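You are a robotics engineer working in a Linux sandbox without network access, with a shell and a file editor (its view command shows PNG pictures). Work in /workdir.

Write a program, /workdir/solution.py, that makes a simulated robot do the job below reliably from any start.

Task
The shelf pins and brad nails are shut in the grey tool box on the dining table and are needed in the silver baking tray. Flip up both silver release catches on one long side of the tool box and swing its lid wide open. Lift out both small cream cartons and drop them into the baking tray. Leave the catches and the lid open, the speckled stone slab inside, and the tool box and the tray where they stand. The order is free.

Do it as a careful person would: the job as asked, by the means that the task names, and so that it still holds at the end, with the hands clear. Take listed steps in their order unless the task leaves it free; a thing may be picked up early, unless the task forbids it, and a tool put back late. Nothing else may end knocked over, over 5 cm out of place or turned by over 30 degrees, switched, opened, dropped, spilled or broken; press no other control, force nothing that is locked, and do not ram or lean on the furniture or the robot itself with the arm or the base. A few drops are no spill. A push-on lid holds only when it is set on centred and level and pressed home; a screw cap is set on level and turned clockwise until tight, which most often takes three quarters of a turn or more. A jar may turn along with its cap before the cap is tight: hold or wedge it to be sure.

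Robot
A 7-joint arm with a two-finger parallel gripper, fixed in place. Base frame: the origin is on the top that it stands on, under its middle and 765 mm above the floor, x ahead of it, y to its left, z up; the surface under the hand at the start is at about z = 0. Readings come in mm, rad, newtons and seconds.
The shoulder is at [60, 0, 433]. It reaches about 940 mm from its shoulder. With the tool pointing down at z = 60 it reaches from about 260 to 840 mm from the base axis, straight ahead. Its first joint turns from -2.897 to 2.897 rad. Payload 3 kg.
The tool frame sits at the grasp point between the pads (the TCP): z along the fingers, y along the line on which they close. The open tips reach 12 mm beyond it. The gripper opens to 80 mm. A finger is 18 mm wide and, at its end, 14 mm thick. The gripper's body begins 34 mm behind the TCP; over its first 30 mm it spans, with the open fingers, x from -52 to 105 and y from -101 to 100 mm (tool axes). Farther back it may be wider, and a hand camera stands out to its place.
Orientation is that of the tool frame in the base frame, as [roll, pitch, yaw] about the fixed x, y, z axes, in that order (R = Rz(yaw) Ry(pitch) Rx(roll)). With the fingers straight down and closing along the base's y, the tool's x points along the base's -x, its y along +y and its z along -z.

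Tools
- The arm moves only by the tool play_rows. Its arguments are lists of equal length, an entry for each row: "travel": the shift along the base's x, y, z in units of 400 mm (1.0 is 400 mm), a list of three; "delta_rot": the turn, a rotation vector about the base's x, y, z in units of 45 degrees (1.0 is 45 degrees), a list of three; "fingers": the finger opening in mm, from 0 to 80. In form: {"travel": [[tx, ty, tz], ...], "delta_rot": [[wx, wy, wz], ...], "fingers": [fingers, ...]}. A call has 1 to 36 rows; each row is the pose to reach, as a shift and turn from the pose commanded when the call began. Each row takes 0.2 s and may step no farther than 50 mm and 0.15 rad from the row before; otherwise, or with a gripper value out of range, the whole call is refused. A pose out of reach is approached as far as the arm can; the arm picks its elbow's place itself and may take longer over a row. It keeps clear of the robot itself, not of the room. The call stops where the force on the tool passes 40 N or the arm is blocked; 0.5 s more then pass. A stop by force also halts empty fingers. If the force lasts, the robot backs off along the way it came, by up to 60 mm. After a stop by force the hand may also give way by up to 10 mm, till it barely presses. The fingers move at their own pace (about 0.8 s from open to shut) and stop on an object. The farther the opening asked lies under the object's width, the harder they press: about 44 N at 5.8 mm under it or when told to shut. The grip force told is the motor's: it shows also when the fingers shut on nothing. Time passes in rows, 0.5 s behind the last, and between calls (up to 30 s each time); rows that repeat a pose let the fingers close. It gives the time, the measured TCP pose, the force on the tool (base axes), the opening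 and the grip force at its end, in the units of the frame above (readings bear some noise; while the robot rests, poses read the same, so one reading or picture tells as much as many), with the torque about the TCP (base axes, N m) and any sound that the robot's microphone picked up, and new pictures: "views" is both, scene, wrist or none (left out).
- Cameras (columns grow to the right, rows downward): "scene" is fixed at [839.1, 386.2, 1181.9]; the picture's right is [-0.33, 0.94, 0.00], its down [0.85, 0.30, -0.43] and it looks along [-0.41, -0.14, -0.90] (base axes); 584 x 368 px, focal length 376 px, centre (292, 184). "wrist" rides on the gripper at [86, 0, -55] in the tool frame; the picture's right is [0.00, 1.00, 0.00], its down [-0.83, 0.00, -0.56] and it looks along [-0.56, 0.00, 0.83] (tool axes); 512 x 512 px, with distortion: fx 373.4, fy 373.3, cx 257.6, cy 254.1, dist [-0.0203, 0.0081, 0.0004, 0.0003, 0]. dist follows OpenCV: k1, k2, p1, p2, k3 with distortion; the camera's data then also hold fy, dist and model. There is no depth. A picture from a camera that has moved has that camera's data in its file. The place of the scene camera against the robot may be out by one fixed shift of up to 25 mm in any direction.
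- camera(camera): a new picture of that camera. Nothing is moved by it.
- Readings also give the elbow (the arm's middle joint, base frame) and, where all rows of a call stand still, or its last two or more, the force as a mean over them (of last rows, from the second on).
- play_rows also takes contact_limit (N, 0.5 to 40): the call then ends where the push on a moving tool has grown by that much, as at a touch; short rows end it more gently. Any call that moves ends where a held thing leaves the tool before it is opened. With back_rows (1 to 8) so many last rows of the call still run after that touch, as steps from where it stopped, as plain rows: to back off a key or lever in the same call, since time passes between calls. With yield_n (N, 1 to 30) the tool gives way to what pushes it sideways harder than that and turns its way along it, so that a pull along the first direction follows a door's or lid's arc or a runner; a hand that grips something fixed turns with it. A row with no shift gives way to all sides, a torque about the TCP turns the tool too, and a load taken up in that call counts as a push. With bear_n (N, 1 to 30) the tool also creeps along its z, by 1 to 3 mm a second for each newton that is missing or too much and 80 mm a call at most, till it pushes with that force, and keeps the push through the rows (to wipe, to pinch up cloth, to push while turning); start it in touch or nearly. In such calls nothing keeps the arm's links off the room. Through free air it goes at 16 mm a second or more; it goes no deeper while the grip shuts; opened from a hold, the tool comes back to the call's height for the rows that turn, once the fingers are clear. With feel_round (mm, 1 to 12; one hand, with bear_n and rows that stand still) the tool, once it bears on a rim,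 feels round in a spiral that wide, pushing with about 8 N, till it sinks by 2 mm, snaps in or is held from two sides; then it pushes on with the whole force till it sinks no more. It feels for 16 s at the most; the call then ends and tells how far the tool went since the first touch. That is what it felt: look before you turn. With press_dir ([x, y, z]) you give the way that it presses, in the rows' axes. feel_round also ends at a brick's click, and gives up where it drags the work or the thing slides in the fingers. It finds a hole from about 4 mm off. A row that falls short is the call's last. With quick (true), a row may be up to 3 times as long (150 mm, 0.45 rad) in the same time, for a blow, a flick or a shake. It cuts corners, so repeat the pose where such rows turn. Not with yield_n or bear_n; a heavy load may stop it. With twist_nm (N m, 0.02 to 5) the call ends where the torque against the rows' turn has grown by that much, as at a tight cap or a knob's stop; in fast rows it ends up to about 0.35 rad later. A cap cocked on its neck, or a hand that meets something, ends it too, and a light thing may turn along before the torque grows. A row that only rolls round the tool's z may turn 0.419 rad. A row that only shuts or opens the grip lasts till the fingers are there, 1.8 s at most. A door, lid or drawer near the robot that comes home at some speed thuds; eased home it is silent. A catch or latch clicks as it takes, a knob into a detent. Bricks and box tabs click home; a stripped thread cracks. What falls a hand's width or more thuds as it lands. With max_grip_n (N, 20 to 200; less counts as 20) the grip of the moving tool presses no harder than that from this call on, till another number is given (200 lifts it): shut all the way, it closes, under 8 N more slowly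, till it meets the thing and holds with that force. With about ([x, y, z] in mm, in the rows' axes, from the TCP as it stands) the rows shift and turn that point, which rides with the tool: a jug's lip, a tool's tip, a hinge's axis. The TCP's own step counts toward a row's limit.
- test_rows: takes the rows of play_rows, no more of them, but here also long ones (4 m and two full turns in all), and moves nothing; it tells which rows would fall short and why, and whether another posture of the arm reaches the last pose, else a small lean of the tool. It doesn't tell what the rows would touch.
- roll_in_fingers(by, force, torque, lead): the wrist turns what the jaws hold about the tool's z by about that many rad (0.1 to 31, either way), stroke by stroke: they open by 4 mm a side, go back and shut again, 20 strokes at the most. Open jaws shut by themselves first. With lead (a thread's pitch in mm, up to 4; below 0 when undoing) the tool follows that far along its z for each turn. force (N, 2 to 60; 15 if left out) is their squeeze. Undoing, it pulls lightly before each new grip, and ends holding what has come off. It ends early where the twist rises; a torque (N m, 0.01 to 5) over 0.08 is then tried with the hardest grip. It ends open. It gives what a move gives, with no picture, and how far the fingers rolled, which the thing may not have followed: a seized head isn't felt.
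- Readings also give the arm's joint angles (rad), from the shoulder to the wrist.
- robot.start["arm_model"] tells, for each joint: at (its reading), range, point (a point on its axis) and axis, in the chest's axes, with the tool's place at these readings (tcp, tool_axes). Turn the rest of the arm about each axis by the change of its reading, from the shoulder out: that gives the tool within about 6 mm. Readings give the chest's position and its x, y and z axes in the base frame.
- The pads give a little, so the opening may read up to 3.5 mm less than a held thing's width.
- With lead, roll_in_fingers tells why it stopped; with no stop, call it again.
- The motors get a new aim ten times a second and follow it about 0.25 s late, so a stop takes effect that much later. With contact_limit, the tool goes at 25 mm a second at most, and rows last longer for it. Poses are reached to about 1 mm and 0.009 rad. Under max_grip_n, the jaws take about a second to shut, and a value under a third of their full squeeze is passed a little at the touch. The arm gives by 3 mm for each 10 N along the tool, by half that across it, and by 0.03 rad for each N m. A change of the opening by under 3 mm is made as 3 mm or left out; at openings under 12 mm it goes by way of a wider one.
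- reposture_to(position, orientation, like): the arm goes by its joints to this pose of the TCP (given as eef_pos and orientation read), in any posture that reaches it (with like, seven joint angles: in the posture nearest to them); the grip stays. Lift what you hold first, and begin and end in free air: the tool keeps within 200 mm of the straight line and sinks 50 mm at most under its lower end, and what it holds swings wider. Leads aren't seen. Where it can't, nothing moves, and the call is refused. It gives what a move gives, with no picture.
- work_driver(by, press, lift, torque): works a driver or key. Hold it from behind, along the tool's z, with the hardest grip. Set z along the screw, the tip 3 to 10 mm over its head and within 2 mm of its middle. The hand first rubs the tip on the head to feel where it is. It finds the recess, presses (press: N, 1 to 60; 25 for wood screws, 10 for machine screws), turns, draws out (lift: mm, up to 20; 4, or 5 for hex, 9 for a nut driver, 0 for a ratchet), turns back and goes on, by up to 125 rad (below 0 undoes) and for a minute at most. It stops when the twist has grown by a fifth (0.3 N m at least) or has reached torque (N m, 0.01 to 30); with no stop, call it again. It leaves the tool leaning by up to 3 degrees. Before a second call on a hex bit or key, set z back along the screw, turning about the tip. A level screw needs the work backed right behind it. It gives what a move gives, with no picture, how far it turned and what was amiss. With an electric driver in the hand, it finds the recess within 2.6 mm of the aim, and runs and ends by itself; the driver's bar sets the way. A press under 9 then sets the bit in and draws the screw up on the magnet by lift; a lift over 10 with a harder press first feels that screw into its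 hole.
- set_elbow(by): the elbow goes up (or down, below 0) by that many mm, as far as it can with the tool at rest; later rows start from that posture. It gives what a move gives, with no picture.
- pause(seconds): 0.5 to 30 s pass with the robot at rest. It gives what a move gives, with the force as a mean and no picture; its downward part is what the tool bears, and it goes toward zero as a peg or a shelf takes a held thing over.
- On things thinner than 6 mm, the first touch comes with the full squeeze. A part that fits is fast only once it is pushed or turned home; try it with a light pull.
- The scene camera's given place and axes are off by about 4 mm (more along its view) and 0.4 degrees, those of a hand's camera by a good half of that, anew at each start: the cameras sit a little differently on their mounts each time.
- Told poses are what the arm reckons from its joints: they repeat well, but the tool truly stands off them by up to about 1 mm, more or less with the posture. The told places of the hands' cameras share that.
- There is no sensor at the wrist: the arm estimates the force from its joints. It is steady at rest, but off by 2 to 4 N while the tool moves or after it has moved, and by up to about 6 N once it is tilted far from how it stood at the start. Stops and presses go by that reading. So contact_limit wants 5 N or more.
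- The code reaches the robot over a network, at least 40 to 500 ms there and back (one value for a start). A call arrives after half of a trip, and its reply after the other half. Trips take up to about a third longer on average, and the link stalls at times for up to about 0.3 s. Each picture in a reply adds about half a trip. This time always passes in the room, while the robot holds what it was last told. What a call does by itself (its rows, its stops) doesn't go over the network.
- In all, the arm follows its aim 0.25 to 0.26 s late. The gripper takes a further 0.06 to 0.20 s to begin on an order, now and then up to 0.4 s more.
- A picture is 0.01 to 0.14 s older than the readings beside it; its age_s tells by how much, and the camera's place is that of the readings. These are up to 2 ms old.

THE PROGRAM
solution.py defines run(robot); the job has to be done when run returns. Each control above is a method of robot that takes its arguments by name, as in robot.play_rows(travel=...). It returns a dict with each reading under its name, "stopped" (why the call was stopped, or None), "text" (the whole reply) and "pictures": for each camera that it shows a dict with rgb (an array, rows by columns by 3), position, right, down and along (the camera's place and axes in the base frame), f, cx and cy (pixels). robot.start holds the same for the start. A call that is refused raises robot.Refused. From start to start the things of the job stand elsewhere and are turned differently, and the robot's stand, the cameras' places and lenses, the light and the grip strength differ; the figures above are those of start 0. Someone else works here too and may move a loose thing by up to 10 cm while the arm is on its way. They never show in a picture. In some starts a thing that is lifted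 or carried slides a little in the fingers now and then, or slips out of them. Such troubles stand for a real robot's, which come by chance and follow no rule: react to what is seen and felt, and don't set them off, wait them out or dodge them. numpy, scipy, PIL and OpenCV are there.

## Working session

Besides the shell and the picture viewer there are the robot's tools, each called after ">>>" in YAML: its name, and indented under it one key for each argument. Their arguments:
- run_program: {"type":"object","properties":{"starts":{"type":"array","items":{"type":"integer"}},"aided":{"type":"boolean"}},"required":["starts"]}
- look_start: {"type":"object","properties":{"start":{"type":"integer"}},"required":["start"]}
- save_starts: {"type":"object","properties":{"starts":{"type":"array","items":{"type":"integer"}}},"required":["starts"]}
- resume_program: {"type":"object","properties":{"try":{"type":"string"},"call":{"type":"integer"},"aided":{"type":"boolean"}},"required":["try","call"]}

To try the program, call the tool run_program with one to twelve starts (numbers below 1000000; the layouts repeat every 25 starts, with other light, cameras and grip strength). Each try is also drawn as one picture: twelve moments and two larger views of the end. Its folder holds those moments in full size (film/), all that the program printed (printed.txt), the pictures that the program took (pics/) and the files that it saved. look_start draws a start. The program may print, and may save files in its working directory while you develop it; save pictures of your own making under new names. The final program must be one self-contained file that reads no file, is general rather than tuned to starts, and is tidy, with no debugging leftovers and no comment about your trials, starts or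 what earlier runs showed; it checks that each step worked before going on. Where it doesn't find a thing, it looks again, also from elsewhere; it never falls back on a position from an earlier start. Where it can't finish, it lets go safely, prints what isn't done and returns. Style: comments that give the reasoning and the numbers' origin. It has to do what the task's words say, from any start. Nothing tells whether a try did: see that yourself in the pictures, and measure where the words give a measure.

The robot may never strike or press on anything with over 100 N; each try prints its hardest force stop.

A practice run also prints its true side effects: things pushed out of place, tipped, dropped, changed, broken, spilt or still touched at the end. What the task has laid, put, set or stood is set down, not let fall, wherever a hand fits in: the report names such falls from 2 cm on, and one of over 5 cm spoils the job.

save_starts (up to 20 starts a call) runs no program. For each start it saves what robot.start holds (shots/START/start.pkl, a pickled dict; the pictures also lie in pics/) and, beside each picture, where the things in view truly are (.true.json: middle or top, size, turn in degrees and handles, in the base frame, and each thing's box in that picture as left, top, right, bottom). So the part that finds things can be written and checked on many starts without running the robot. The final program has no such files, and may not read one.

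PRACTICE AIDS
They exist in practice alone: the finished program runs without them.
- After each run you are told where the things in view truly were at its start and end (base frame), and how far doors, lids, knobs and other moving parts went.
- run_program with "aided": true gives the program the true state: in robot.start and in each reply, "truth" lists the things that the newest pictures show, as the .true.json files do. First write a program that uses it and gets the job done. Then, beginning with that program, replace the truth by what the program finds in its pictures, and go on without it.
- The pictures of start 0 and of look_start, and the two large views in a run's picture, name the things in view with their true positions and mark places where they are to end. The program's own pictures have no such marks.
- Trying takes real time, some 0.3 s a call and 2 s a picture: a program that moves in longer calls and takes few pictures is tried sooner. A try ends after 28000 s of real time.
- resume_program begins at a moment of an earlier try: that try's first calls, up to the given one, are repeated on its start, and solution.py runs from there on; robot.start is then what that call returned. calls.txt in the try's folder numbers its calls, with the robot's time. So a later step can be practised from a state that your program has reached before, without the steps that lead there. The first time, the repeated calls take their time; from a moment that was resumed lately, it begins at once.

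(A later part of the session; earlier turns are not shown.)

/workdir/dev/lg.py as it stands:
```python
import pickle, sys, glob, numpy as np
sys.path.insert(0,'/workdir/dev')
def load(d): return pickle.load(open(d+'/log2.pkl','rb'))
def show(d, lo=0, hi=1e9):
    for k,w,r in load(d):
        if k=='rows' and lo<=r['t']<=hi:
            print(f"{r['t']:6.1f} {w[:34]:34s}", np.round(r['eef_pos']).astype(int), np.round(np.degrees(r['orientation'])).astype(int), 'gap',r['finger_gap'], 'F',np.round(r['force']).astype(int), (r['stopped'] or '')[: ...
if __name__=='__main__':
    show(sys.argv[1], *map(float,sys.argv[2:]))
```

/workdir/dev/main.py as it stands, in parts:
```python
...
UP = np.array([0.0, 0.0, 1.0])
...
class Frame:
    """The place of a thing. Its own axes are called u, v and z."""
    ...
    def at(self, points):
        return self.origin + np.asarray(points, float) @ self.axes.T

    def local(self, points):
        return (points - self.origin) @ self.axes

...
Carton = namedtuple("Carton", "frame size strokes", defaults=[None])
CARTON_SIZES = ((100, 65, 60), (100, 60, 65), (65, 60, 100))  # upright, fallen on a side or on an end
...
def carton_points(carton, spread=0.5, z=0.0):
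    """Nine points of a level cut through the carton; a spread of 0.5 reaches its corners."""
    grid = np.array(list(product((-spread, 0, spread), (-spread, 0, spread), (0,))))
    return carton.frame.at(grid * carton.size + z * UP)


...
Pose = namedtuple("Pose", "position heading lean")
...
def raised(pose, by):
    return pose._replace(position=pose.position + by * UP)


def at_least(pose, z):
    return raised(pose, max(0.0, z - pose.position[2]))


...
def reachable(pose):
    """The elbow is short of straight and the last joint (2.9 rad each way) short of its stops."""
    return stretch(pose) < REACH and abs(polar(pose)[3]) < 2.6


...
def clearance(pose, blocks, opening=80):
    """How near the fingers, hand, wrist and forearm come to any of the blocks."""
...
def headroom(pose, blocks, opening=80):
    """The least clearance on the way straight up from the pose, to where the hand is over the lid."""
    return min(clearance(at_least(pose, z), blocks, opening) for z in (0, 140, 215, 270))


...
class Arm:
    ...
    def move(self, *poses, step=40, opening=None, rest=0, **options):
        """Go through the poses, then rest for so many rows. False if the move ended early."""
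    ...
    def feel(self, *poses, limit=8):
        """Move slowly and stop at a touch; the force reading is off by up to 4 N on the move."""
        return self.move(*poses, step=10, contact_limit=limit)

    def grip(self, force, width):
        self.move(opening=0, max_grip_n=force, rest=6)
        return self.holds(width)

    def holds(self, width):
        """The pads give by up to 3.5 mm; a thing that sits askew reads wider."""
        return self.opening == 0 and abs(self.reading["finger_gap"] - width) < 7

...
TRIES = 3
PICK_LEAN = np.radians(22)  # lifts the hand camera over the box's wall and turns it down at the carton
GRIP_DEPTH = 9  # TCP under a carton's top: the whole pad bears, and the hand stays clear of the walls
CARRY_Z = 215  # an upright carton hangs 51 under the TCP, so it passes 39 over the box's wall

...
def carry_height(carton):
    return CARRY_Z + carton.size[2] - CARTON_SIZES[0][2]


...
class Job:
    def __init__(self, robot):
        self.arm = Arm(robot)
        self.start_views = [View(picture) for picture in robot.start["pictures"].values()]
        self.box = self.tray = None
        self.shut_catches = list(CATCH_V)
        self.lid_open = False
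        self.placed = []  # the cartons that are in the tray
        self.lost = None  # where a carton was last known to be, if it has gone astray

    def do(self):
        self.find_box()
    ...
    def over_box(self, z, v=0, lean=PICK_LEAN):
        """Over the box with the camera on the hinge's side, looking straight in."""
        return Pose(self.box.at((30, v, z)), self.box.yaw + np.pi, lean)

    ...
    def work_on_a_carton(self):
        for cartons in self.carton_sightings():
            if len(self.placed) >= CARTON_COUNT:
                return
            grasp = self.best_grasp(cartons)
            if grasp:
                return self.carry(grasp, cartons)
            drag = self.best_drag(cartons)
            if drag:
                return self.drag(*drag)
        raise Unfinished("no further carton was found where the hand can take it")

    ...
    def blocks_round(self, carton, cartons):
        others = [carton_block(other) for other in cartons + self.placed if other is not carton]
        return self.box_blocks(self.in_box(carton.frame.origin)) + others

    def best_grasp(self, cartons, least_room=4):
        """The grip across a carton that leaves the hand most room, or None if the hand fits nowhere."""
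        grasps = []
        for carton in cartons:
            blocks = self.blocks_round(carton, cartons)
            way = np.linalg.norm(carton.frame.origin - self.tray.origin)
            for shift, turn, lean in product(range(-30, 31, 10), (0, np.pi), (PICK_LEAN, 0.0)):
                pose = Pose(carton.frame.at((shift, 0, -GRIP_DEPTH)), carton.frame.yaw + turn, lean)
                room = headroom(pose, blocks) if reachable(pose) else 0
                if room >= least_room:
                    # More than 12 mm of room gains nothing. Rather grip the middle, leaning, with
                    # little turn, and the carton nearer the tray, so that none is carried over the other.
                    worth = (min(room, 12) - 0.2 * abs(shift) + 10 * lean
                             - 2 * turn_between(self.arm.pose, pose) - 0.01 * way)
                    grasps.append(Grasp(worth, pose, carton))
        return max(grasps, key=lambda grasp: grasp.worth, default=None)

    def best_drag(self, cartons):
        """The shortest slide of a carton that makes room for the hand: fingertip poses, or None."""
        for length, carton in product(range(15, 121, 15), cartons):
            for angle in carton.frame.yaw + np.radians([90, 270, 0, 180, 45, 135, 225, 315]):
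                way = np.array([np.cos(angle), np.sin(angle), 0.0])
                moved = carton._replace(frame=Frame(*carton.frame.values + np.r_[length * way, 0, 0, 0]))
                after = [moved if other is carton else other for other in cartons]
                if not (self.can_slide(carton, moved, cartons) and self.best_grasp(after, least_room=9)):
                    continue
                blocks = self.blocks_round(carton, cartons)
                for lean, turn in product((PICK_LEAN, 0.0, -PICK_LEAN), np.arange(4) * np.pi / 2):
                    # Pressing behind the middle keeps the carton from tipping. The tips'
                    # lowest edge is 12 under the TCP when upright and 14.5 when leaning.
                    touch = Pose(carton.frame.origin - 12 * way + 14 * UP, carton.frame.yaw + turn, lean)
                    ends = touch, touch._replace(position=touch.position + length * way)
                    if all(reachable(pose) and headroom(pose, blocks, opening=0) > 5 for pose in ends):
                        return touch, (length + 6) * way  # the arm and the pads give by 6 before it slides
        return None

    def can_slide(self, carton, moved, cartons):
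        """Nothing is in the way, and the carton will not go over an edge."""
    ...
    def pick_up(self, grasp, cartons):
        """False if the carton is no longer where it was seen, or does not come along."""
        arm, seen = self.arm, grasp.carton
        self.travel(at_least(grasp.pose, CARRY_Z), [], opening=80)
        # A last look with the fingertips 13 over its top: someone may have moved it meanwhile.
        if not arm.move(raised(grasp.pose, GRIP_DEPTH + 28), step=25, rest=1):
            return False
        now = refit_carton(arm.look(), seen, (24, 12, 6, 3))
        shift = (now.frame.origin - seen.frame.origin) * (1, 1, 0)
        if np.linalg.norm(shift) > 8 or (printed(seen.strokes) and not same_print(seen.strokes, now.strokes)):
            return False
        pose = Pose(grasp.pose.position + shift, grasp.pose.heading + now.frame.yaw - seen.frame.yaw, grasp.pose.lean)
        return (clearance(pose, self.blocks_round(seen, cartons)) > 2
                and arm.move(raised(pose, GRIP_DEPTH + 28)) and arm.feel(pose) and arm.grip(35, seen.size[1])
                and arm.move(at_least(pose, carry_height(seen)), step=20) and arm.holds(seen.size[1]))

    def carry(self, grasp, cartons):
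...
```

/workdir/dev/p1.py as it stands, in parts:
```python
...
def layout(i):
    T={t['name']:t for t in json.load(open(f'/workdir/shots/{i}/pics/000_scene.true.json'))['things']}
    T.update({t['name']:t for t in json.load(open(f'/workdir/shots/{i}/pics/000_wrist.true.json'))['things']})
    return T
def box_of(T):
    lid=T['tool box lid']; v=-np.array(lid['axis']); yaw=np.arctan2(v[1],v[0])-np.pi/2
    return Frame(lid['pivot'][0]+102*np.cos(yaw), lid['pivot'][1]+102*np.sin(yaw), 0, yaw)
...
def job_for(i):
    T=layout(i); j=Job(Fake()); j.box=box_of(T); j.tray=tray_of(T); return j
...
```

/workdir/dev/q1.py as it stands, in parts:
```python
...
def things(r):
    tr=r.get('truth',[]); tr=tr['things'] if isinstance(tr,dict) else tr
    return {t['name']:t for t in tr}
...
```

>>> run_program:
  starts: [312,313,314,315,316,317,318,319,320,321,322,323]
  aided: true

```text
start 312: the program ran to its end; ended at 173 s after 76 calls; force stops 0; side effects: none; picture: runs/023_start312/film.png
truly, at the start (base frame, mm): tool box left catch middle [381.0, -327.0, 115.0], turned to 0.0 degrees (shut 0.0, open 100.0); tool box right catch middle [540.0, -169.0, 115.0], turned to 0.0 degrees (shut 0.0, open 100.0); tool box lid middle [382.0, -170.0, 170.0], turned to -0.0 degrees (shut 0.0, open 105.0); baking tray middle [650.0, 251.0, 9.0], turned 109.0 degrees; tool box middle [380.0, -168.0, 62.0], turned 45.0 degrees
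truly, at the end (base frame, mm): tool box left catch middle [390.0, -337.0, 78.0], turned to 100.0 degrees (shut 0.0, open 100.0); tool box right catch middle [549.0, -178.0, 78.0], turned to 100.0 degrees (shut 0.0, open 100.0); tool box lid middle [258.0, -46.0, 213.0], turned to 105.0 degrees (shut 0.0, open 105.0); shelf pin box middle [635.0, 331.0, 34.0], turned -41.0 degrees; baking tray middle [650.0, 251.0, 9.0], turned 109.0 degrees; brad nail box middle [639.0, 183.0, 34.0], turned -26.0 degrees; tool box middle [381.0, -169.0, 62.0], turned 45.0 degrees
truly, parts that move: tool box left catch turns from 0 (shut) to 100 (open) degrees: 0 at the start, 0 to 100 on the way, 100 at the end; tool box right catch turns from 0 (shut) to 100 (open) degrees: 0 at the start, 0 to 100 on the way, 100 at the end; tool box lid turns from 0 (shut) to 105 (open) degrees: -0 at the start, -0 to 105 on the way, 105 at the end
Done: the catches and the lid are open, and both cartons are in the tray.

start 313: the program ran to its end; ended at 200 s after 90 calls; force stops 0; side effects: none; picture: runs/023_start313/film.png
truly, at the start (base frame, mm): tool box left catch middle [525.0, 38.0, 115.0], turned to 0.0 degrees (shut 0.0, open 100.0); tool box right catch middle [525.0, 262.0, 115.0], turned to 0.0 degrees (shut 0.0, open 100.0); tool box lid middle [414.0, 150.0, 170.0], turned to -0.0 degrees (shut 0.0, open 105.0); baking tray middle [335.0, 604.0, 9.0], turned 19.0 degrees
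truly, at the end (base frame, mm): tool box left catch middle [537.0, 36.0, 78.0], turned to 100.0 degrees (shut 0.0, open 100.0); tool box right catch middle [538.0, 260.0, 78.0], turned to 100.0 degrees (shut 0.0, open 100.0); tool box lid middle [239.0, 149.0, 213.0], turned to 105.0 degrees (shut 0.0, open 105.0); shelf pin box middle [230.0, 598.0, 34.0], turned 19.0 degrees; baking tray middle [335.0, 604.0, 9.0], turned 19.0 degrees; brad nail box middle [401.0, 592.0, 34.0], turned 19.0 degrees; tool box middle [412.0, 149.0, 62.0], turned 90.0 degrees
truly, parts that move: tool box left catch turns from 0 (shut) to 100 (open) degrees: 0 at the start, 0 to 100 on the way, 100 at the end; tool box right catch turns from 0 (shut) to 100 (open) degrees: 0 at the start, 0 to 100 on the way, 100 at the end; tool box lid turns from 0 (shut) to 105 (open) degrees: -0 at the start, -0 to 105 on the way, 105 at the end
  * pick_up 102 False
  * drag 120 
Done: the catches and the lid are open, and both cartons are in the tray.

start 314: the program ran to its end; ended at 165 s after 77 calls; force stops 0; side effects: none; picture: runs/023_start314/film.png
truly, at the start (base frame, mm): tool box left catch middle [603.0, 173.0, 115.0], turned to 0.0 degrees (shut 0.0, open 100.0); tool box right catch middle [603.0, 397.0, 115.0], turned to 0.0 degrees (shut 0.0, open 100.0); tool box lid middle [492.0, 285.0, 170.0], turned to -0.0 degrees (shut 0.0, open 105.0); baking tray middle [341.0, 634.0, 9.0], turned 180.0 degrees
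truly, at the end (base frame, mm): tool box left catch middle [616.0, 173.0, 78.0], turned to 100.0 degrees (shut 0.0, open 100.0); tool box right catch middle [616.0, 397.0, 78.0], turned to 100.0 degrees (shut 0.0, open 100.0); tool box lid middle [317.0, 285.0, 213.0], turned to 105.0 degrees (shut 0.0, open 105.0); shelf pin box middle [265.0, 693.0, 34.0], turned 180.0 degrees; baking tray middle [341.0, 634.0, 9.0], turned 180.0 degrees; brad nail box middle [221.0, 586.0, 34.0], turned 90.0 degrees; tool box middle [490.0, 285.0, 62.0], turned 90.0 degrees
truly, parts that move: tool box left catch turns from 0 (shut) to 100 (open) degrees: 0 at the start, 0 to 100 on the way, 100 at the end; tool box right catch turns from 0 (shut) to 100 (open) degrees: 0 at the start, 0 to 100 on the way, 100 at the end; tool box lid turns from 0 (shut) to 105 (open) degrees: -0 at the start, -0 to 105 on the way, 105 at the end
Done: the catches and the lid are open, and both cartons are in the tray.

start 315: the program ran to its end; ended at 157 s after 75 calls; force stops 0; side effects: none; picture: runs/023_start315/film.png
truly, at the start (base frame, mm): tool box left catch middle [528.0, 38.0, 115.0], turned to 0.0 degrees (shut 0.0, open 100.0); tool box right catch middle [528.0, 262.0, 115.0], turned to 0.0 degrees (shut 0.0, open 100.0); tool box lid middle [417.0, 150.0, 170.0], turned to -0.0 degrees (shut 0.0, open 105.0); baking tray middle [294.0, 569.0, 9.0], turned 179.0 degrees
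truly, at the end (base frame, mm): tool box left catch middle [541.0, 39.0, 78.0], turned to 100.0 degrees (shut 0.0, open 100.0); tool box right catch middle [541.0, 263.0, 78.0], turned to 100.0 degrees (shut 0.0, open 100.0); tool box lid middle [242.0, 151.0, 213.0], turned to 105.0 degrees (shut 0.0, open 105.0); shelf pin box middle [194.0, 554.0, 34.0], turned 89.0 degrees; baking tray middle [294.0, 569.0, 9.0], turned 179.0 degrees; brad nail box middle [316.0, 565.0, 34.0], turned 89.0 degrees; tool box middle [415.0, 151.0, 62.0], turned 90.0 degrees
truly, parts that move: tool box left catch turns from 0 (shut) to 100 (open) degrees: 0 at the start, 0 to 100 on the way, 100 at the end; tool box right catch turns from 0 (shut) to 100 (open) degrees: 0 at the start, 0 to 100 on the way, 100 at the end; tool box lid turns from 0 (shut) to 105 (open) degrees: -0 at the start, -0 to 105 on the way, 105 at the end
Done: the catches and the lid are open, and both cartons are in the tray.

start 316: the program ran to its end; ended at 162 s after 76 calls; force stops 0; side effects: none; picture: runs/023_start316/film.png
truly, at the start (base frame, mm): tool box left catch middle [653.0, -45.0, 115.0], turned to 0.0 degrees (shut 0.0, open 100.0); tool box right catch middle [653.0, 179.0, 115.0], turned to 0.0 degrees (shut 0.0, open 100.0); tool box lid middle [542.0, 67.0, 170.0], turned to -0.0 degrees (shut 0.0, open 105.0); baking tray middle [264.0, 595.0, 9.0], turned 3.0 degrees
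truly, at the end (base frame, mm): tool box left catch middle [666.0, -45.0, 78.0], turned to 100.0 degrees (shut 0.0, open 100.0); tool box right catch middle [666.0, 179.0, 78.0], turned to 100.0 degrees (shut 0.0, open 100.0); tool box lid middle [367.0, 67.0, 213.0], turned to 105.0 degrees (shut 0.0, open 105.0); shelf pin box middle [185.0, 590.0, 34.0], turned 3.0 degrees; baking tray middle [264.0, 595.0, 9.0], turned 3.0 degrees; brad nail box middle [326.0, 583.0, 34.0], turned 3.0 degrees; tool box middle [540.0, 67.0, 62.0], turned 90.0 degrees
truly, parts that move: tool box left catch turns from 0 (shut) to 100 (open) degrees: 0 at the start, 0 to 100 on the way, 100 at the end; tool box right catch turns from 0 (shut) to 100 (open) degrees: 0 at the start, 0 to 100 on the way, 100 at the end; tool box lid turns from 0 (shut) to 105 (open) degrees: -0 at the start, -0 to 105 on the way, 105 at the end
Done: the catches and the lid are open, and both cartons are in the tray.

start 317: the program ran to its end; ended at 173 s after 75 calls; force stops 0; side effects: none; picture: runs/023_start317/film.png
truly, at the start (base frame, mm): tool box left catch middle [638.0, 38.0, 115.0], turned to 0.0 degrees (shut 0.0, open 100.0); tool box right catch middle [638.0, 262.0, 115.0], turned to 0.0 degrees (shut 0.0, open 100.0); tool box lid middle [527.0, 150.0, 170.0], turned to -0.0 degrees (shut 0.0, open 105.0); baking tray middle [470.0, 658.0, 9.0], turned -99.0 degrees
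truly, at the end (base frame, mm): tool box left catch middle [651.0, 37.0, 78.0], turned to 100.0 degrees (shut 0.0, open 100.0); tool box right catch middle [651.0, 261.0, 78.0], turned to 100.0 degrees (shut 0.0, open 100.0); tool box lid middle [352.0, 150.0, 213.0], turned to 105.0 degrees (shut 0.0, open 105.0); shelf pin box middle [458.0, 677.0, 34.0], turned 171.0 degrees; baking tray middle [470.0, 658.0, 9.0], turned -99.0 degrees; brad nail box middle [410.0, 563.0, 34.0], turned 81.0 degrees; tool box middle [525.0, 150.0, 62.0], turned 90.0 degrees
truly, parts that move: tool box left catch turns from 0 (shut) to 100 (open) degrees: 0 at the start, 0 to 100 on the way, 100 at the end; tool box right catch turns from 0 (shut) to 100 (open) degrees: 0 at the start, 0 to 100 on the way, 100 at the end; tool box lid turns from 0 (shut) to 105 (open) degrees: -0 at the start, -0 to 105 on the way, 105 at the end
Done: the catches and the lid are open, and both cartons are in the tray.

start 318: the program ran to its end; ended at 161 s after 74 calls; force stops 0; side effects: none; picture: runs/023_start318/film.png
truly, at the start (base frame, mm): tool box left catch middle [653.0, -35.0, 115.0], turned to 0.0 degrees (shut 0.0, open 100.0); tool box right catch middle [653.0, 189.0, 115.0], turned to 0.0 degrees (shut 0.0, open 100.0); tool box lid middle [542.0, 77.0, 170.0], turned to -0.0 degrees (shut 0.0, open 105.0); baking tray middle [503.0, 578.0, 9.0], turned -95.0 degrees
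truly, at the end (base frame, mm): tool box left catch middle [666.0, -34.0, 78.0], turned to 100.0 degrees (shut 0.0, open 100.0); tool box right catch middle [665.0, 190.0, 78.0], turned to 100.0 degrees (shut 0.0, open 100.0); tool box lid middle [367.0, 77.0, 213.0], turned to 105.0 degrees (shut 0.0, open 105.0); shelf pin box middle [478.0, 621.0, 34.0], turned -35.0 degrees; baking tray middle [503.0, 578.0, 9.0], turned -95.0 degrees; brad nail box middle [482.0, 477.0, 34.0], turned 85.0 degrees; tool box middle [540.0, 77.0, 62.0], turned 90.0 degrees
truly, parts that move: tool box left catch turns from 0 (shut) to 100 (open) degrees: 0 at the start, 0 to 100 on the way, 100 at the end; tool box right catch turns from 0 (shut) to 100 (open) degrees: 0 at the start, 0 to 100 on the way, 100 at the end; tool box lid turns from 0 (shut) to 105 (open) degrees: -0 at the start, -0 to 105 on the way, 105 at the end
Done: the catches and the lid are open, and both cartons are in the tray.

start 319: the program ran to its end; ended at 189 s after 91 calls; force stops 0; side effects: none; picture: runs/023_start319/film.png
truly, at the start (base frame, mm): tool box left catch middle [565.0, 38.0, 115.0], turned to 0.0 degrees (shut 0.0, open 100.0); tool box right catch middle [565.0, 262.0, 115.0], turned to 0.0 degrees (shut 0.0, open 100.0); tool box lid middle [454.0, 150.0, 170.0], turned to -0.0 degrees (shut 0.0, open 105.0); baking tray middle [285.0, 710.0, 9.0], turned 179.0 degrees
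truly, at the end (base frame, mm): tool box left catch middle [578.0, 38.0, 78.0], turned to 100.0 degrees (shut 0.0, open 100.0); tool box right catch middle [578.0, 262.0, 78.0], turned to 100.0 degrees (shut 0.0, open 100.0); tool box lid middle [279.0, 150.0, 213.0], turned to 105.0 degrees (shut 0.0, open 105.0); shelf pin box middle [369.0, 674.0, 34.0], turned 164.0 degrees; baking tray middle [285.0, 710.0, 9.0], turned 179.0 degrees; brad nail box middle [207.0, 678.0, 34.0], turned -1.0 degrees; tool box middle [452.0, 150.0, 62.0], turned 90.0 degrees
truly, parts that move: tool box left catch turns from 0 (shut) to 100 (open) degrees: 0 at the start, 0 to 100 on the way, 100 at the end; tool box right catch turns from 0 (shut) to 100 (open) degrees: 0 at the start, 0 to 100 on the way, 100 at the end; tool box lid turns from 0 (shut) to 105 (open) degrees: -0 at the start, -0 to 105 on the way, 105 at the end
  * pick_up 94 False
  * drag 112 
Done: the catches and the lid are open, and both cartons are in the tray.

start 320: the program ran to its end; ended at 184 s after 85 calls; force stops 0; side effects: none; picture: runs/023_start320/film.png
truly, at the start (base frame, mm): tool box left catch middle [653.0, 87.0, 115.0], turned to 0.0 degrees (shut 0.0, open 100.0); tool box right catch middle [653.0, 311.0, 115.0], turned to 0.0 degrees (shut 0.0, open 100.0); tool box lid middle [542.0, 199.0, 170.0], turned to -0.0 degrees (shut 0.0, open 105.0); baking tray middle [516.0, 649.0, 9.0], turned -1.0 degrees
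truly, at the end (base frame, mm): tool box left catch middle [665.0, 87.0, 78.0], turned to 100.0 degrees (shut 0.0, open 100.0); tool box right catch middle [666.0, 311.0, 78.0], turned to 100.0 degrees (shut 0.0, open 100.0); tool box lid middle [367.0, 199.0, 213.0], turned to 105.0 degrees (shut 0.0, open 105.0); shelf pin box middle [395.0, 588.0, 34.0], turned 89.0 degrees; baking tray middle [516.0, 649.0, 9.0], turned -1.0 degrees; brad nail box middle [419.0, 694.0, 34.0], turned 179.0 degrees; tool box middle [540.0, 199.0, 62.0], turned 90.0 degrees
truly, parts that move: tool box left catch turns from 0 (shut) to 100 (open) degrees: 0 at the start, 0 to 100 on the way, 100 at the end; tool box right catch turns from 0 (shut) to 100 (open) degrees: 0 at the start, 0 to 100 on the way, 100 at the end; tool box lid turns from 0 (shut) to 105 (open) degrees: -0 at the start, -0 to 105 on the way, 105 at the end
  * pick_up 100 False
Done: the catches and the lid are open, and both cartons are in the tray.

start 321: the program ran to its end; ended at 154 s after 74 calls; force stops 0; side effects: none; picture: runs/023_start321/film.png
truly, at the start (base frame, mm): tool box left catch middle [383.0, -329.0, 115.0], turned to 0.0 degrees (shut 0.0, open 100.0); tool box right catch middle [541.0, -170.0, 115.0], turned to 0.0 degrees (shut 0.0, open 100.0); tool box lid middle [383.0, -171.0, 170.0], turned to -0.0 degrees (shut 0.0, open 105.0); baking tray middle [668.0, 165.0, 9.0], turned 49.0 degrees
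truly, at the end (base frame, mm): tool box left catch middle [390.0, -339.0, 78.0], turned to 100.0 degrees (shut 0.0, open 100.0); tool box right catch middle [549.0, -181.0, 78.0], turned to 100.0 degrees (shut 0.0, open 100.0); tool box lid middle [259.0, -48.0, 213.0], turned to 105.0 degrees (shut 0.0, open 105.0); shelf pin box middle [706.0, 232.0, 34.0], turned -40.0 degrees; baking tray middle [668.0, 165.0, 9.0], turned 49.0 degrees; brad nail box middle [627.0, 117.0, 34.0], turned -41.0 degrees; tool box middle [381.0, -171.0, 62.0], turned 45.0 degrees
truly, parts that move: tool box left catch turns from 0 (shut) to 100 (open) degrees: 0 at the start, 0 to 100 on the way, 100 at the end; tool box right catch turns from 0 (shut) to 100 (open) degrees: 0 at the start, 0 to 100 on the way, 100 at the end; tool box lid turns from 0 (shut) to 105 (open) degrees: -0 at the start, -0 to 105 on the way, 105 at the end
Done: the catches and the lid are open, and both cartons are in the tray.

start 322: the program ran to its end; ended at 200 s after 90 calls; force stops 0; side effects: none; picture: runs/023_start322/film.png
truly, at the start (base frame, mm): tool box left catch middle [527.0, 38.0, 115.0], turned to 0.0 degrees (shut 0.0, open 100.0); tool box right catch middle [527.0, 262.0, 115.0], turned to 0.0 degrees (shut 0.0, open 100.0); tool box lid middle [416.0, 150.0, 170.0], turned to -0.0 degrees (shut 0.0, open 105.0); baking tray middle [354.0, 585.0, 9.0], turned 83.0 degrees
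truly, at the end (base frame, mm): tool box left catch middle [540.0, 38.0, 78.0], turned to 100.0 degrees (shut 0.0, open 100.0); tool box right catch middle [540.0, 262.0, 78.0], turned to 100.0 degrees (shut 0.0, open 100.0); tool box lid middle [241.0, 150.0, 213.0], turned to 105.0 degrees (shut 0.0, open 105.0); shelf pin box middle [322.0, 565.0, 34.0], turned 83.0 degrees; baking tray middle [354.0, 585.0, 9.0], turned 83.0 degrees; brad nail box middle [335.0, 683.0, 34.0], turned -6.0 degrees; tool box middle [415.0, 150.0, 62.0], turned 90.0 degrees
truly, parts that move: tool box left catch turns from 0 (shut) to 100 (open) degrees: 0 at the start, 0 to 100 on the way, 100 at the end; tool box right catch turns from 0 (shut) to 100 (open) degrees: 0 at the start, 0 to 100 on the way, 100 at the end; tool box lid turns from 0 (shut) to 105 (open) degrees: -0 at the start, -0 to 105 on the way, 105 at the end
  * pick_up 100 False
  * drag 117 
Done: the catches and the lid are open, and both cartons are in the tray.

start 323: the program ran to its end; ended at 199 s after 101 calls; force stops 0; side effects: none; picture: runs/023_start323/film.png
truly, at the start (base frame, mm): tool box left catch middle [543.0, 38.0, 115.0], turned to 0.0 degrees (shut 0.0, open 100.0); tool box right catch middle [543.0, 262.0, 115.0], turned to 0.0 degrees (shut 0.0, open 100.0); tool box lid middle [432.0, 150.0, 170.0], turned to -0.0 degrees (shut 0.0, open 105.0); baking tray middle [359.0, 613.0, 9.0], turned 42.0 degrees
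truly, at the end (base frame, mm): tool box left catch middle [556.0, 37.0, 78.0], turned to 100.0 degrees (shut 0.0, open 100.0); tool box right catch middle [556.0, 261.0, 78.0], turned to 100.0 degrees (shut 0.0, open 100.0); tool box lid middle [257.0, 149.0, 213.0], turned to 105.0 degrees (shut 0.0, open 105.0); shelf pin box middle [384.0, 612.0, 34.0], turned 117.0 degrees; baking tray middle [359.0, 613.0, 9.0], turned 42.0 degrees; brad nail box middle [264.0, 565.0, 34.0], turned 42.0 degrees; tool box middle [431.0, 149.0, 62.0], turned 90.0 degrees
truly, parts that move: tool box left catch turns from 0 (shut) to 100 (open) degrees: 0 at the start, 0 to 100 on the way, 100 at the end; tool box right catch turns from 0 (shut) to 100 (open) degrees: 0 at the start, 0 to 100 on the way, 100 at the end; tool box lid turns from 0 (shut) to 105 (open) degrees: -0 at the start, -0 to 105 on the way, 105 at the end
  ! pick_up<carry<work_on_a_carton 98 [430.8, 218.3, 187.7] stopped in row 6: the held thing left the tool; th
  * pick_up 98 False
  * pick_up 108 False
  * drag 125 
Done: the catches and the lid are open, and both cartons are in the tray.
```

```bash
cd /workdir/dev && cat > q16.py <<'EOF'
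"""True carton poses in the box frame at each look, for runs with trouble; forces on the way."""
import lg, glob, numpy as np, sys
from main import *
from p1 import layout, box_of
from q1 import things
for d in sorted(glob.glob(sys.argv[1])):
    try: L=lg.load(d)
    except Exception: continue
    n=int(d.split('start')[1]); B=box_of(layout(n%25))
    if not any(k=='note' and w=='pick_up' and not r['result'] for k,w,r in L): continue
    last={}; out=[]
    for k,w,r in L:
        if k=='note' and w in('drag',): out.append(w)
        if k=='note' and w=='pick_up' and not r['result']: out.append('fail')
        if k=='camera':
            for name,t in things(r).items():
                if name in('shelf pin box','brad nail box'):
                    p=np.r_[B.local(np.array(t['centre'])),(t['yaw']-np.degrees(B.yaw)+90)%180-90].round().astype(int)
                    if abs(p[1])<250 and (name not in last or np.abs(p-last[name]).max()>2): out.append(name[0]+str(tuple(p.tolist())))
                    last[name]=p
    print(n,' '.join(out))
EOF
python q16.py '/workdir/runs/0[12]*'
```

```text
14 s(0, 68, 54, 0) b(0, -71, 54, 0) fail b(4, -70, 54, 4)
100 s(0, 68, 54, 0) b(-1, -71, 54, 0) s(-3, 15, 54, -2) fail drag s(-2, 22, 54, -2) drag s(-2, 33, 54, -2)
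108 s(0, 69, 54, 0) b(0, -70, 54, 0) fail s(7, 62, 54, 3) fail
109 s(0, 70, 54, 0) b(0, -69, 54, 0) fail b(3, -79, 54, -5)
126 s(0, 70, 54, 0) b(0, -70, 54, 0) b(10, -7, 54, 1) fail b(-41, 163, 54, -3)
154 s(0, 70, 54, 0) b(0, -70, 54, 0) s(8, 15, 54, 1) fail drag s(8, 46, 54, 1) fail fail
276 s(0, 68, 54, 0) b(0, -71, 54, 0) s(-12, 9, 54, -3) fail drag s(-10, 34, 54, -2)
294 s(1, 67, 54, 0) b(0, -72, 54, 0) s(-6, 8, 54, -1) fail drag s(-5, 38, 54, -1)
297 s(0, 70, 54, 0) b(0, -70, 54, 0) s(-26, 15, 54, -6) fail drag s(-35, 28, 54, -6)
301 s(0, 71, 54, 0) b(0, -69, 54, 0) s(-22, 13, 54, -1) fail drag s(-21, 40, 54, -1)
306 s(0, 70, 54, 0) b(1, -69, 54, 0) b(29, 25, 54, 2) fail
308 s(1, 68, 54, 0) b(0, -72, 54, 0) b(-5, 28, 54, -2) fail
313 s(0, 69, 54, 0) b(0, -70, 54, 0) s(-23, 11, 54, 4) fail drag s(-25, 42, 54, 4)
319 s(0, 70, 54, 0) b(0, -69, 54, 0) s(5, 9, 54, -5) fail drag s(8, 41, 54, -4)
320 s(0, 70, 54, 0) b(0, -70, 54, 0) s(-29, 26, 54, 2) fail
322 s(0, 70, 54, 0) b(1, -70, 54, 0) s(-24, 7, 54, 3) fail drag s(-44, 7, 54, 3)
323 s(1, 68, 54, 0) b(0, -71, 54, 0) fail s(4, 71, 54, 0) s(-5, 11, 54, -1) fail drag s(-5, 42, 54, -1)
```

```bash
cd /workdir/dev && cat > q17.py <<'EOF'
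"""Offline: is there always a plan after a carton has been moved on the slab?"""
import numpy as np, time, multiprocessing as mp
from main import *
from p1 import job_for
def one(seed):
    rng=np.random.default_rng(seed); j=job_for(seed%25); sg=rng.choice([1,-1],p=[.75,.25])
    C=lambda u,v,y:Carton(Frame(*j.box.at((u,v,84)),j.box.yaw+y),CARTON_SIZES[0])
    other=C(0,-70*sg,0)
    while True:
        a=rng.uniform(0,6.3); l=rng.uniform(20,100); m=(l*np.cos(a),70*sg+l*np.sin(a),np.radians(rng.uniform(-15,15))); c=C(*m)
        P=j.box.local(carton_points(c))
        if np.abs(P[:,0]).max()<92 and abs(m[1])<80 and (sg*P[:,1]).min()>-70+32.5+2: break
    cs=[other,c]; j.arm.pose=j.over_box(280); n=0; t=time.process_time()
    for it in range(6):
        if not cs: return seed,True,n,m,time.process_time()-t
        g=j.best_grasp(cs)
        if g: cs=[x for x in cs if x is not g.carton]; continue
        d=j.best_drag(cs)
        if not d: break
        touch,shift=d; k=np.argmin([np.linalg.norm(x.frame.origin-touch.position) for x in cs]); n+=1
        cs[k]=cs[k]._replace(frame=Frame(*cs[k].frame.values+np.r_[shift*(1-6/np.linalg.norm(shift)),0,0,0]))
    return seed,not cs,n,m,time.process_time()-t
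with mp.Pool(2) as P: R=P.map(one,range(300))
print(sum(r[1] for r in R),len(R),np.bincount([r[2] for r in R]),max(r[4] for r in R))
for r in R:
    if not r[1]: print(r[0]%25,r[2],np.round(r[3][:2]),round(np.degrees(r[3][2])))
EOF
time python q17.py
```

```text
297 300 [255  45] 2.1561649739999993
6 0 [ 13. -18.] -12
13 0 [20. 22.] 14
7 0 [17.  7.] 11
real	0m40.530s
user	1m13.630s
sys	0m0.083s
```

```bash
cd /workdir/dev && cat > q18.py <<'EOF'
import numpy as np
from main import *
from p1 import job_for
for lay,m,sg in ((6,(13,-18,-12),-1),(13,(20,22,14),1),(7,(17,7,11),1)):
    j=job_for(lay); C=lambda u,v,y:Carton(Frame(*j.box.at((u,v,84)),j.box.yaw+np.radians(y)),CARTON_SIZES[0])
    cs=[C(0,-70*sg,0),C(*m)]; j.arm.pose=j.over_box(280)
    g=j.best_grasp(cs); print(lay,'first grasp',None if not g else cs.index(g.carton) if g.carton is cs[0] else 1)
    for c in cs:
        b=j.blocks_round(c,cs)
        print('  room',max((round(headroom(Pose(c.frame.at((s,0,-9)),c.frame.yaw+t,l),b),1),s,round(t),round(l,1)) for s,t,l in product(range(-30,31,10),(0,np.pi),(PICK_LEAN,0.))),
              'alone',max((round(headroom(Pose(c.frame.at((s,0,-9)),c.frame.yaw+t,l),j.blocks_round(c,[c])),1),s,round(t),round(l,1)) for s,t,l in product(range(-30,31,10),(0,np.pi),(PICK_LEAN,0.))))
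        print('  touch',max((round(headroom(Pose(c.frame.origin+14*UP,c.frame.yaw+t,l),b,0),1),round(t,1),round(l,1)) for t,l in product(np.arange(4)*np.pi/2,(PICK_LEAN,0.,-PICK_LEAN))))
EOF
python q18.py
```

```text
6 first grasp None
  room (np.float64(1.0), 30, 3, 0.0) alone (np.float64(24.0), -10, 3, np.float64(0.4))
  touch (np.float64(24.0), np.float64(3.1), np.float64(0.4))
  room (np.float64(1.2), 20, 3, 0.0) alone (np.float64(17.6), -30, 3, np.float64(0.4))
  touch (np.float64(7.6), np.float64(3.1), np.float64(0.4))
13 first grasp None
  room (np.float64(1.2), 30, 3, 0.0) alone (np.float64(24.0), -10, 3, np.float64(0.4))
  touch (np.float64(24.0), np.float64(3.1), np.float64(0.4))
  room (np.float64(2.7), 10, 3, 0.0) alone (np.float64(18.0), -30, 3, np.float64(0.4))
  touch (np.float64(4.8), np.float64(4.7), 0.0)
7 first grasp None
  room (np.float64(0.0), 30, 3, np.float64(0.4)) alone (np.float64(24.0), -10, 3, np.float64(0.4))
  touch (np.float64(24.0), np.float64(3.1), np.float64(0.4))
  room (np.float64(0.0), 30, 3, np.float64(0.4)) alone (np.float64(21.6), -30, 3, np.float64(0.4))
  touch (np.float64(4.2), np.float64(3.1), np.float64(0.4))
```

```bash
cd /workdir/dev && sed -e 's/uniform(-15,15)/uniform(-8,8)/; s/l=rng.uniform(20,100)/l=rng.uniform(50,100)/; s/range(300)/range(800)/' q17.py > q17b.py && time python q17b.py
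```

```text
780 800 [245 555] 2.518411692000001
14 0 [ 27. -10.] 6
24 0 [21. 24.] 6
14 0 [26. 23.] 7
14 0 [27. 15.] -4
14 0 [22.  9.] 7
17 0 [21. 10.] 7
24 0 [26. 19.] -7
1 0 [20. 15.] 7
24 0 [26. 14.] 2
3 0 [18. 18.] 7
0 0 [21. 14.] 5
20 0 [38. 10.] -8
20 0 [29. 19.] 0
20 0 [23.  2.] -2
24 0 [25. 11.] 8
14 0 [26. 19.] -5
7 0 [22. 12.] 5
14 0 [ 24. -17.] 1
14 0 [ 22. -19.] 5
17 0 [19. 16.] 6
real	5m12.542s
user	10m9.636s
sys	0m0.176s
```

```bash
cd /workdir/dev && cat > q18.py <<'EOF'
import numpy as np
from main import *
from p1 import job_for
for lay,m,sg in ((14,(27,15,-4),1),(20,(29,19,0),1),(0,(21,14,5),1),(24,(26,14,2),1)):
    j=job_for(lay); C=lambda u,v,y:Carton(Frame(*j.box.at((u,v,84)),j.box.yaw+np.radians(y)),CARTON_SIZES[0])
    cs=[C(0,-70*sg,0),C(*m)]; j.arm.pose=j.over_box(280); c=cs[1]; b=j.blocks_round(c,cs); print(lay,m)
    for l in (PICK_LEAN,0.,-PICK_LEAN):
        out=[]
        for t in np.arange(4)*np.pi/2:
            p=Pose(c.frame.origin+14*UP,c.frame.yaw+t,l); r=[headroom(p,[x],0) for x in b]
            out.append(f'{np.degrees(t):3.0f}: {"R" if reachable(p) else "-"} {min(r):5.1f} blk{np.argmin(r)}')
        print('  lean',round(l,1),' | '.join(out))
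    for du,dv in ((0,15),(0,30),(0,45),(-15,0),(-30,0),(-45,0),(-60,0),(-21,21)):
        mv=C(m[0]+du,m[1]+dv,m[2]); print('  ',(du,dv),j.can_slide(c,mv,cs),bool(j.best_grasp([cs[0],mv],9)),bool(j.best_grasp([cs[0],mv],6)),end=';')
    print()
EOF
python q18.py
```

```text
14 (27, 15, -4)
  lean 0.4   0: R -48.0 blk0 |  90: - -15.3 blk0 | 180: R   0.0 blk2 | 270: R   0.0 blk2
  lean 0.0   0: R   2.3 blk0 |  90: -   2.3 blk0 | 180: R   2.3 blk0 | 270: R   2.3 blk0
  lean -0.4   0: R   0.0 blk2 |  90: -   0.0 blk2 | 180: R -48.0 blk0 | 270: R -15.3 blk0
   (0, 15) True True True;   (0, 30) True True True;   (0, 45) True True True;   (-15, 0) True False False;   (-30, 0) True False False;   (-45, 0) True False False;   (-60, 0) True False False;   (-21, 21) True True True;
20 (29, 19, 0)
  lean 0.4   0: R -48.0 blk0 |  90: -  -0.4 blk0 | 180: R   0.6 blk2 | 270: R   0.0 blk2
  lean 0.0   0: R   4.8 blk0 |  90: -   4.8 blk0 | 180: R   4.8 blk0 | 270: R   4.8 blk0
  lean -0.4   0: R   0.0 blk2 |  90: -   0.0 blk2 | 180: R -48.0 blk0 | 270: R  -0.4 blk0
   (0, 15) True True True;   (0, 30) True True True;   (0, 45) True True True;   (-15, 0) True False False;   (-30, 0) True False False;   (-45, 0) True False False;   (-60, 0) True False False;   (-21, 21) True True True;
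0 (21, 14, 5)
  lean 0.4   0: R -60.0 blk0 |  90: R   0.0 blk2 | 180: R   4.4 blk2 | 270: R  -5.7 blk0
  lean 0.0   0: R   5.4 blk0 |  90: R   5.4 blk0 | 180: R   5.4 blk0 | 270: R   5.4 blk0
  lean -0.4   0: R   0.0 blk2 |  90: R  -5.7 blk0 | 180: R -60.0 blk0 | 270: R   0.0 blk2
   (0, 15) True False True;   (0, 30) True True True;   (0, 45) True True True;   (-15, 0) True False False;   (-30, 0) True False False;   (-45, 0) True False False;   (-60, 0) True False False;   (-21, 21) True True True;
24 (26, 14, 2)
  lean 0.4   0: R -48.0 blk0 |  90: -   0.0 blk2 | 180: R   1.8 blk2 | 270: R  -0.8 blk0
  lean 0.0   0: R   4.4 blk0 |  90: -   4.4 blk0 | 180: R   4.4 blk0 | 270: R   4.4 blk0
  lean -0.4   0: R   0.0 blk2 |  90: -  -0.8 blk0 | 180: R -48.0 blk0 | 270: R   0.0 blk2
   (0, 15) True False True;   (0, 30) True True True;   (0, 45) True True True;   (-15, 0) True False False;   (-30, 0) True False False;   (-45, 0) True False False;   (-60, 0) True False False;   (-21, 21) True True True;
```

```bash
cd /workdir && python - <<'EOF'
s = open('dev/main.py').read()
def rep(a, b):
    global s
    assert s.count(a) == 1, a
    s = s.replace(a, b)
rep('''PICK_LEAN = np.radians(22)  # lifts the hand camera over the box's wall and turns it down at the carton
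''', '''PICK_LEAN = np.radians(22)  # lifts the hand camera over the box's wall and turns it down at the carton
LEANS = (PICK_LEAN, PICK_LEAN / 2, 0.0)  # near the front wall, less lean keeps the hand's back above it
''')
rep("(0, np.pi), (PICK_LEAN, 0.0)):", "(0, np.pi), LEANS):")
rep("product((PICK_LEAN, 0.0, -PICK_LEAN), np.arange(4) * np.pi / 2)", "product((*LEANS, -PICK_LEAN / 2, -PICK_LEAN), np.arange(4) * np.pi / 2)")
open('dev/main.py', 'w').write(s)
EOF
cd dev && sed -e 's/uniform(-15,15)/uniform(-12,12)/; s/l=rng.uniform(20,100)/l=rng.uniform(40,100)/; s/range(300)/range(700)/' q17.py > q17b.py && time timeout 570 python q17b.py
```

```text
699 700 [410 290] 3.0268007909999994
14 0 [-36.  18.] -11
real	4m6.118s
user	8m0.131s
sys	0m0.151s
```

```bash
cd /workdir && python - <<'EOF'
s = open('dev/main.py').read()
def rep(a, b):
    global s
    assert s.count(a) == 1, a
    s = s.replace(a, b)
rep('''        self.lost = None  # where a carton was last known to be, if it has gone astray
''', '''        self.lost = None  # where a carton was last known to be, if it has gone astray
        self.least_room = 4  # round the hand at a grip; box and cartons are each known to about 2
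''')
rep("            grasp = self.best_grasp(cartons)\n", "            grasp = self.best_grasp(cartons, self.least_room)\n")
rep("    def best_grasp(self, cartons, least_room=4):", "    def best_grasp(self, cartons, least_room):")
rep('''        return (clearance(pose, self.blocks_round(seen, cartons)) > 2
                and arm.move(raised(pose, GRIP_DEPTH + 28)) and arm.feel(pose) and arm.grip(35, seen.size[1])
                and arm.move(at_least(pose, carry_height(seen)), step=20) and arm.holds(seen.size[1]))
''', '''        free = clearance(pose, self.blocks_round(seen, cartons)) > 2
        if not (free and arm.move(raised(pose, GRIP_DEPTH + 28)) and arm.feel(pose)):
            self.least_room = 8  # it is tighter than it looked, so rather make room first
            return False
        width = seen.size[1]
        return arm.grip(35, width) and arm.move(at_least(pose, carry_height(seen)), step=20) and arm.holds(width)
''')
open('dev/main.py', 'w').write(s)
EOF
sed -i 's/best_grasp(cs)/best_grasp(cs,4)/' dev/p1.py dev/q17.py dev/q17b.py; cd dev; python p1.py | cut -c1-190; cd ..; cat dev/main.py dev/shim.py > solution.py
```

```text
 0 tray uv [-64. 546.] | uv  -80 -30 rim  65 hr  76 st 677 turn   4 way  67  76 1.5s | uv   60 -30 rim  72 hr  62 st 678 turn 176 way  76  76 0.5s
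 1 tray uv [-174.  459.] | uv  100  30 rim  42 hr  71 st 675 turn  44 way  20  76 2.5s | uv  -40  30 rim  52 hr  52 st 648 turn 134 way  29  76 1.2s
 2 tray uv [-80. 539.] | uv -100  30 rim  42 hr  46 st 689 turn 238 way  53  76 0.8s | uv  -20 -60 rim  31 hr  31 st 683 turn 163 way  57  76 0.4s
 3 tray uv [-184.  469.] | uv  -80  30 rim  52 hr  63 st 612 turn   6 way  18  73 2.5s | uv   60 -15 rim  60 hr  76 st 672 turn 156 way  52  76 0.8s
 4 tray uv [-183.  540.] | uv  100 -30 rim  45 hr 124 st 659 turn   3 way  51  76 2.5s | uv  -40  30 rim  72 hr  62 st 679 turn   3 way  76  76 1.0s
 5 tray uv [  9. 498.] | uv -100 -45 rim  40 hr  61 st 679 turn  87 way  74  76 1.7s | uv   40 -30 rim  52 hr  46 st 690 turn  33 way  76  76 0.7s
 6 tray uv [-78. 360.] | uv  100   0 rim  62 hr  52 st 556 turn  88 way  15  68 3.0s | uv  -60 -15 rim  85 hr  53 st 601 turn   2 way  76  76 1.6s
 7 tray uv [-17. 444.] | uv   60   0 rim  77 hr  59 st 681 turn  23 way  76  76 2.6s | uv -100 -15 rim  51 hr  57 st 601 turn  97 way  67  76 1.1s
 8 tray uv [-194.  451.] | uv  -80 -30 rim  65 hr  62 st 503 turn   1 way   9  64 3.4s | uv   60  30 rim  72 hr  64 st 619 turn   1 way  76  76 1.3s
 9 tray uv [-227.  485.] | uv  -80 -15 rim  63 hr  72 st 656 turn  12 way  66  76 3.0s | uv   40 -30 rim  48 hr  59 st 576 turn  18 way  35  76 1.5s
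10 tray uv [-100.  457.] | uv  -60  15 rim  63 hr  57 st 670 turn 172 way  75  76 2.6s | uv   60 -30 rim  72 hr  57 st 628 turn  97 way  55  76 1.2s
11 tray uv [-98. 573.] | uv  -80  15 rim  65 hr 101 st 672 turn   5 way  76  76 2.3s | uv   60 -30 rim  73 hr  78 st 676 turn   5 way  76  76 0.8s
12 tray uv [-106.  487.] | uv   80 -15 rim  55 hr  84 st 633 turn   4 way  76  76 3.5s | uv  -60  30 rim  47 hr  61 st 606 turn  19 way  76  76 1.4s
13 tray uv [-77. 454.] | uv  -80  15 rim  55 hr  60 st 632 turn  49 way  56  76 2.9s | uv   60 -45 rim  57 hr  51 st 673 turn  19 way  76  76 1.0s
14 tray uv [-149.  349.] | uv   80 -60 rim  42 hr  67 st 646 turn 180 way  22  71 2.5s | uv  120  45 rim  40 hr  42 st 623 turn  90 way   0  30 1.3s
15 tray uv [-121.  419.] | uv  100 -45 rim  45 hr  52 st 589 turn   1 way  42  76 3.3s | uv  -40  -0 rim  85 hr  53 st 639 turn  89 way  76  76 1.7s
16 tray uv [-276.  528.] | uv  -80 -30 rim  65 hr 143 st 541 turn   3 way  23  76 3.6s | uv   60  -0 rim  85 hr 106 st 629 turn   3 way  70  76 1.4s
17 tray uv [-55. 508.] | uv  -20 -15 rim  70 hr  50 st 703 turn 171 way  76  76 1.5s | uv  100 -45 rim  45 hr  47 st 674 turn  81 way  62  76 0.8s
18 tray uv [-37. 501.] | uv  -40 -30 rim  45 hr  51 st 686 turn  35 way  76  76 2.2s | uv  100 -30 rim  45 hr  71 st 630 turn  85 way  76  76 0.9s
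19 tray uv [-167.  560.] | uv   80  15 rim  65 hr  73 st 666 turn   1 way  57  76 2.0s | uv  -80  30 rim  58 hr  64 st 675 turn 164 way  76  76 0.7s
20 tray uv [-24. 450.] | uv -100  45 rim  45 hr  43 st 692 turn 179 way  64  76 1.1s | uv -120 -60 rim  25 hr  33 st 684 turn  89 way  36  76 0.5s
21 tray uv [-35. 439.] | uv   80  15 rim  70 hr  73 st 667 turn   4 way  76  76 3.2s | uv  -60  -0 rim  85 hr  60 st 570 turn   4 way  76  76 1.5s
22 tray uv [-60. 435.] | uv   80 -15 rim  63 hr  55 st 672 turn 158 way  76  76 2.9s | uv  -40  30 rim  72 hr  52 st 619 turn  83 way  76  76 1.5s
23 tray uv [-71. 463.] | uv   20 -15 rim  63 hr  56 st 678 turn 117 way  76  76 2.7s | uv -100  30 rim  45 hr  55 st 611 turn  42 way  54  76 0.8s
24 tray uv [-177.  506.] | uv -100 -30 rim  45 hr  68 st 662 turn  16 way  27  76 1.7s | uv   40 -30 rim  61 hr  66 st 680 turn 149 way  37  76 0.8s
```

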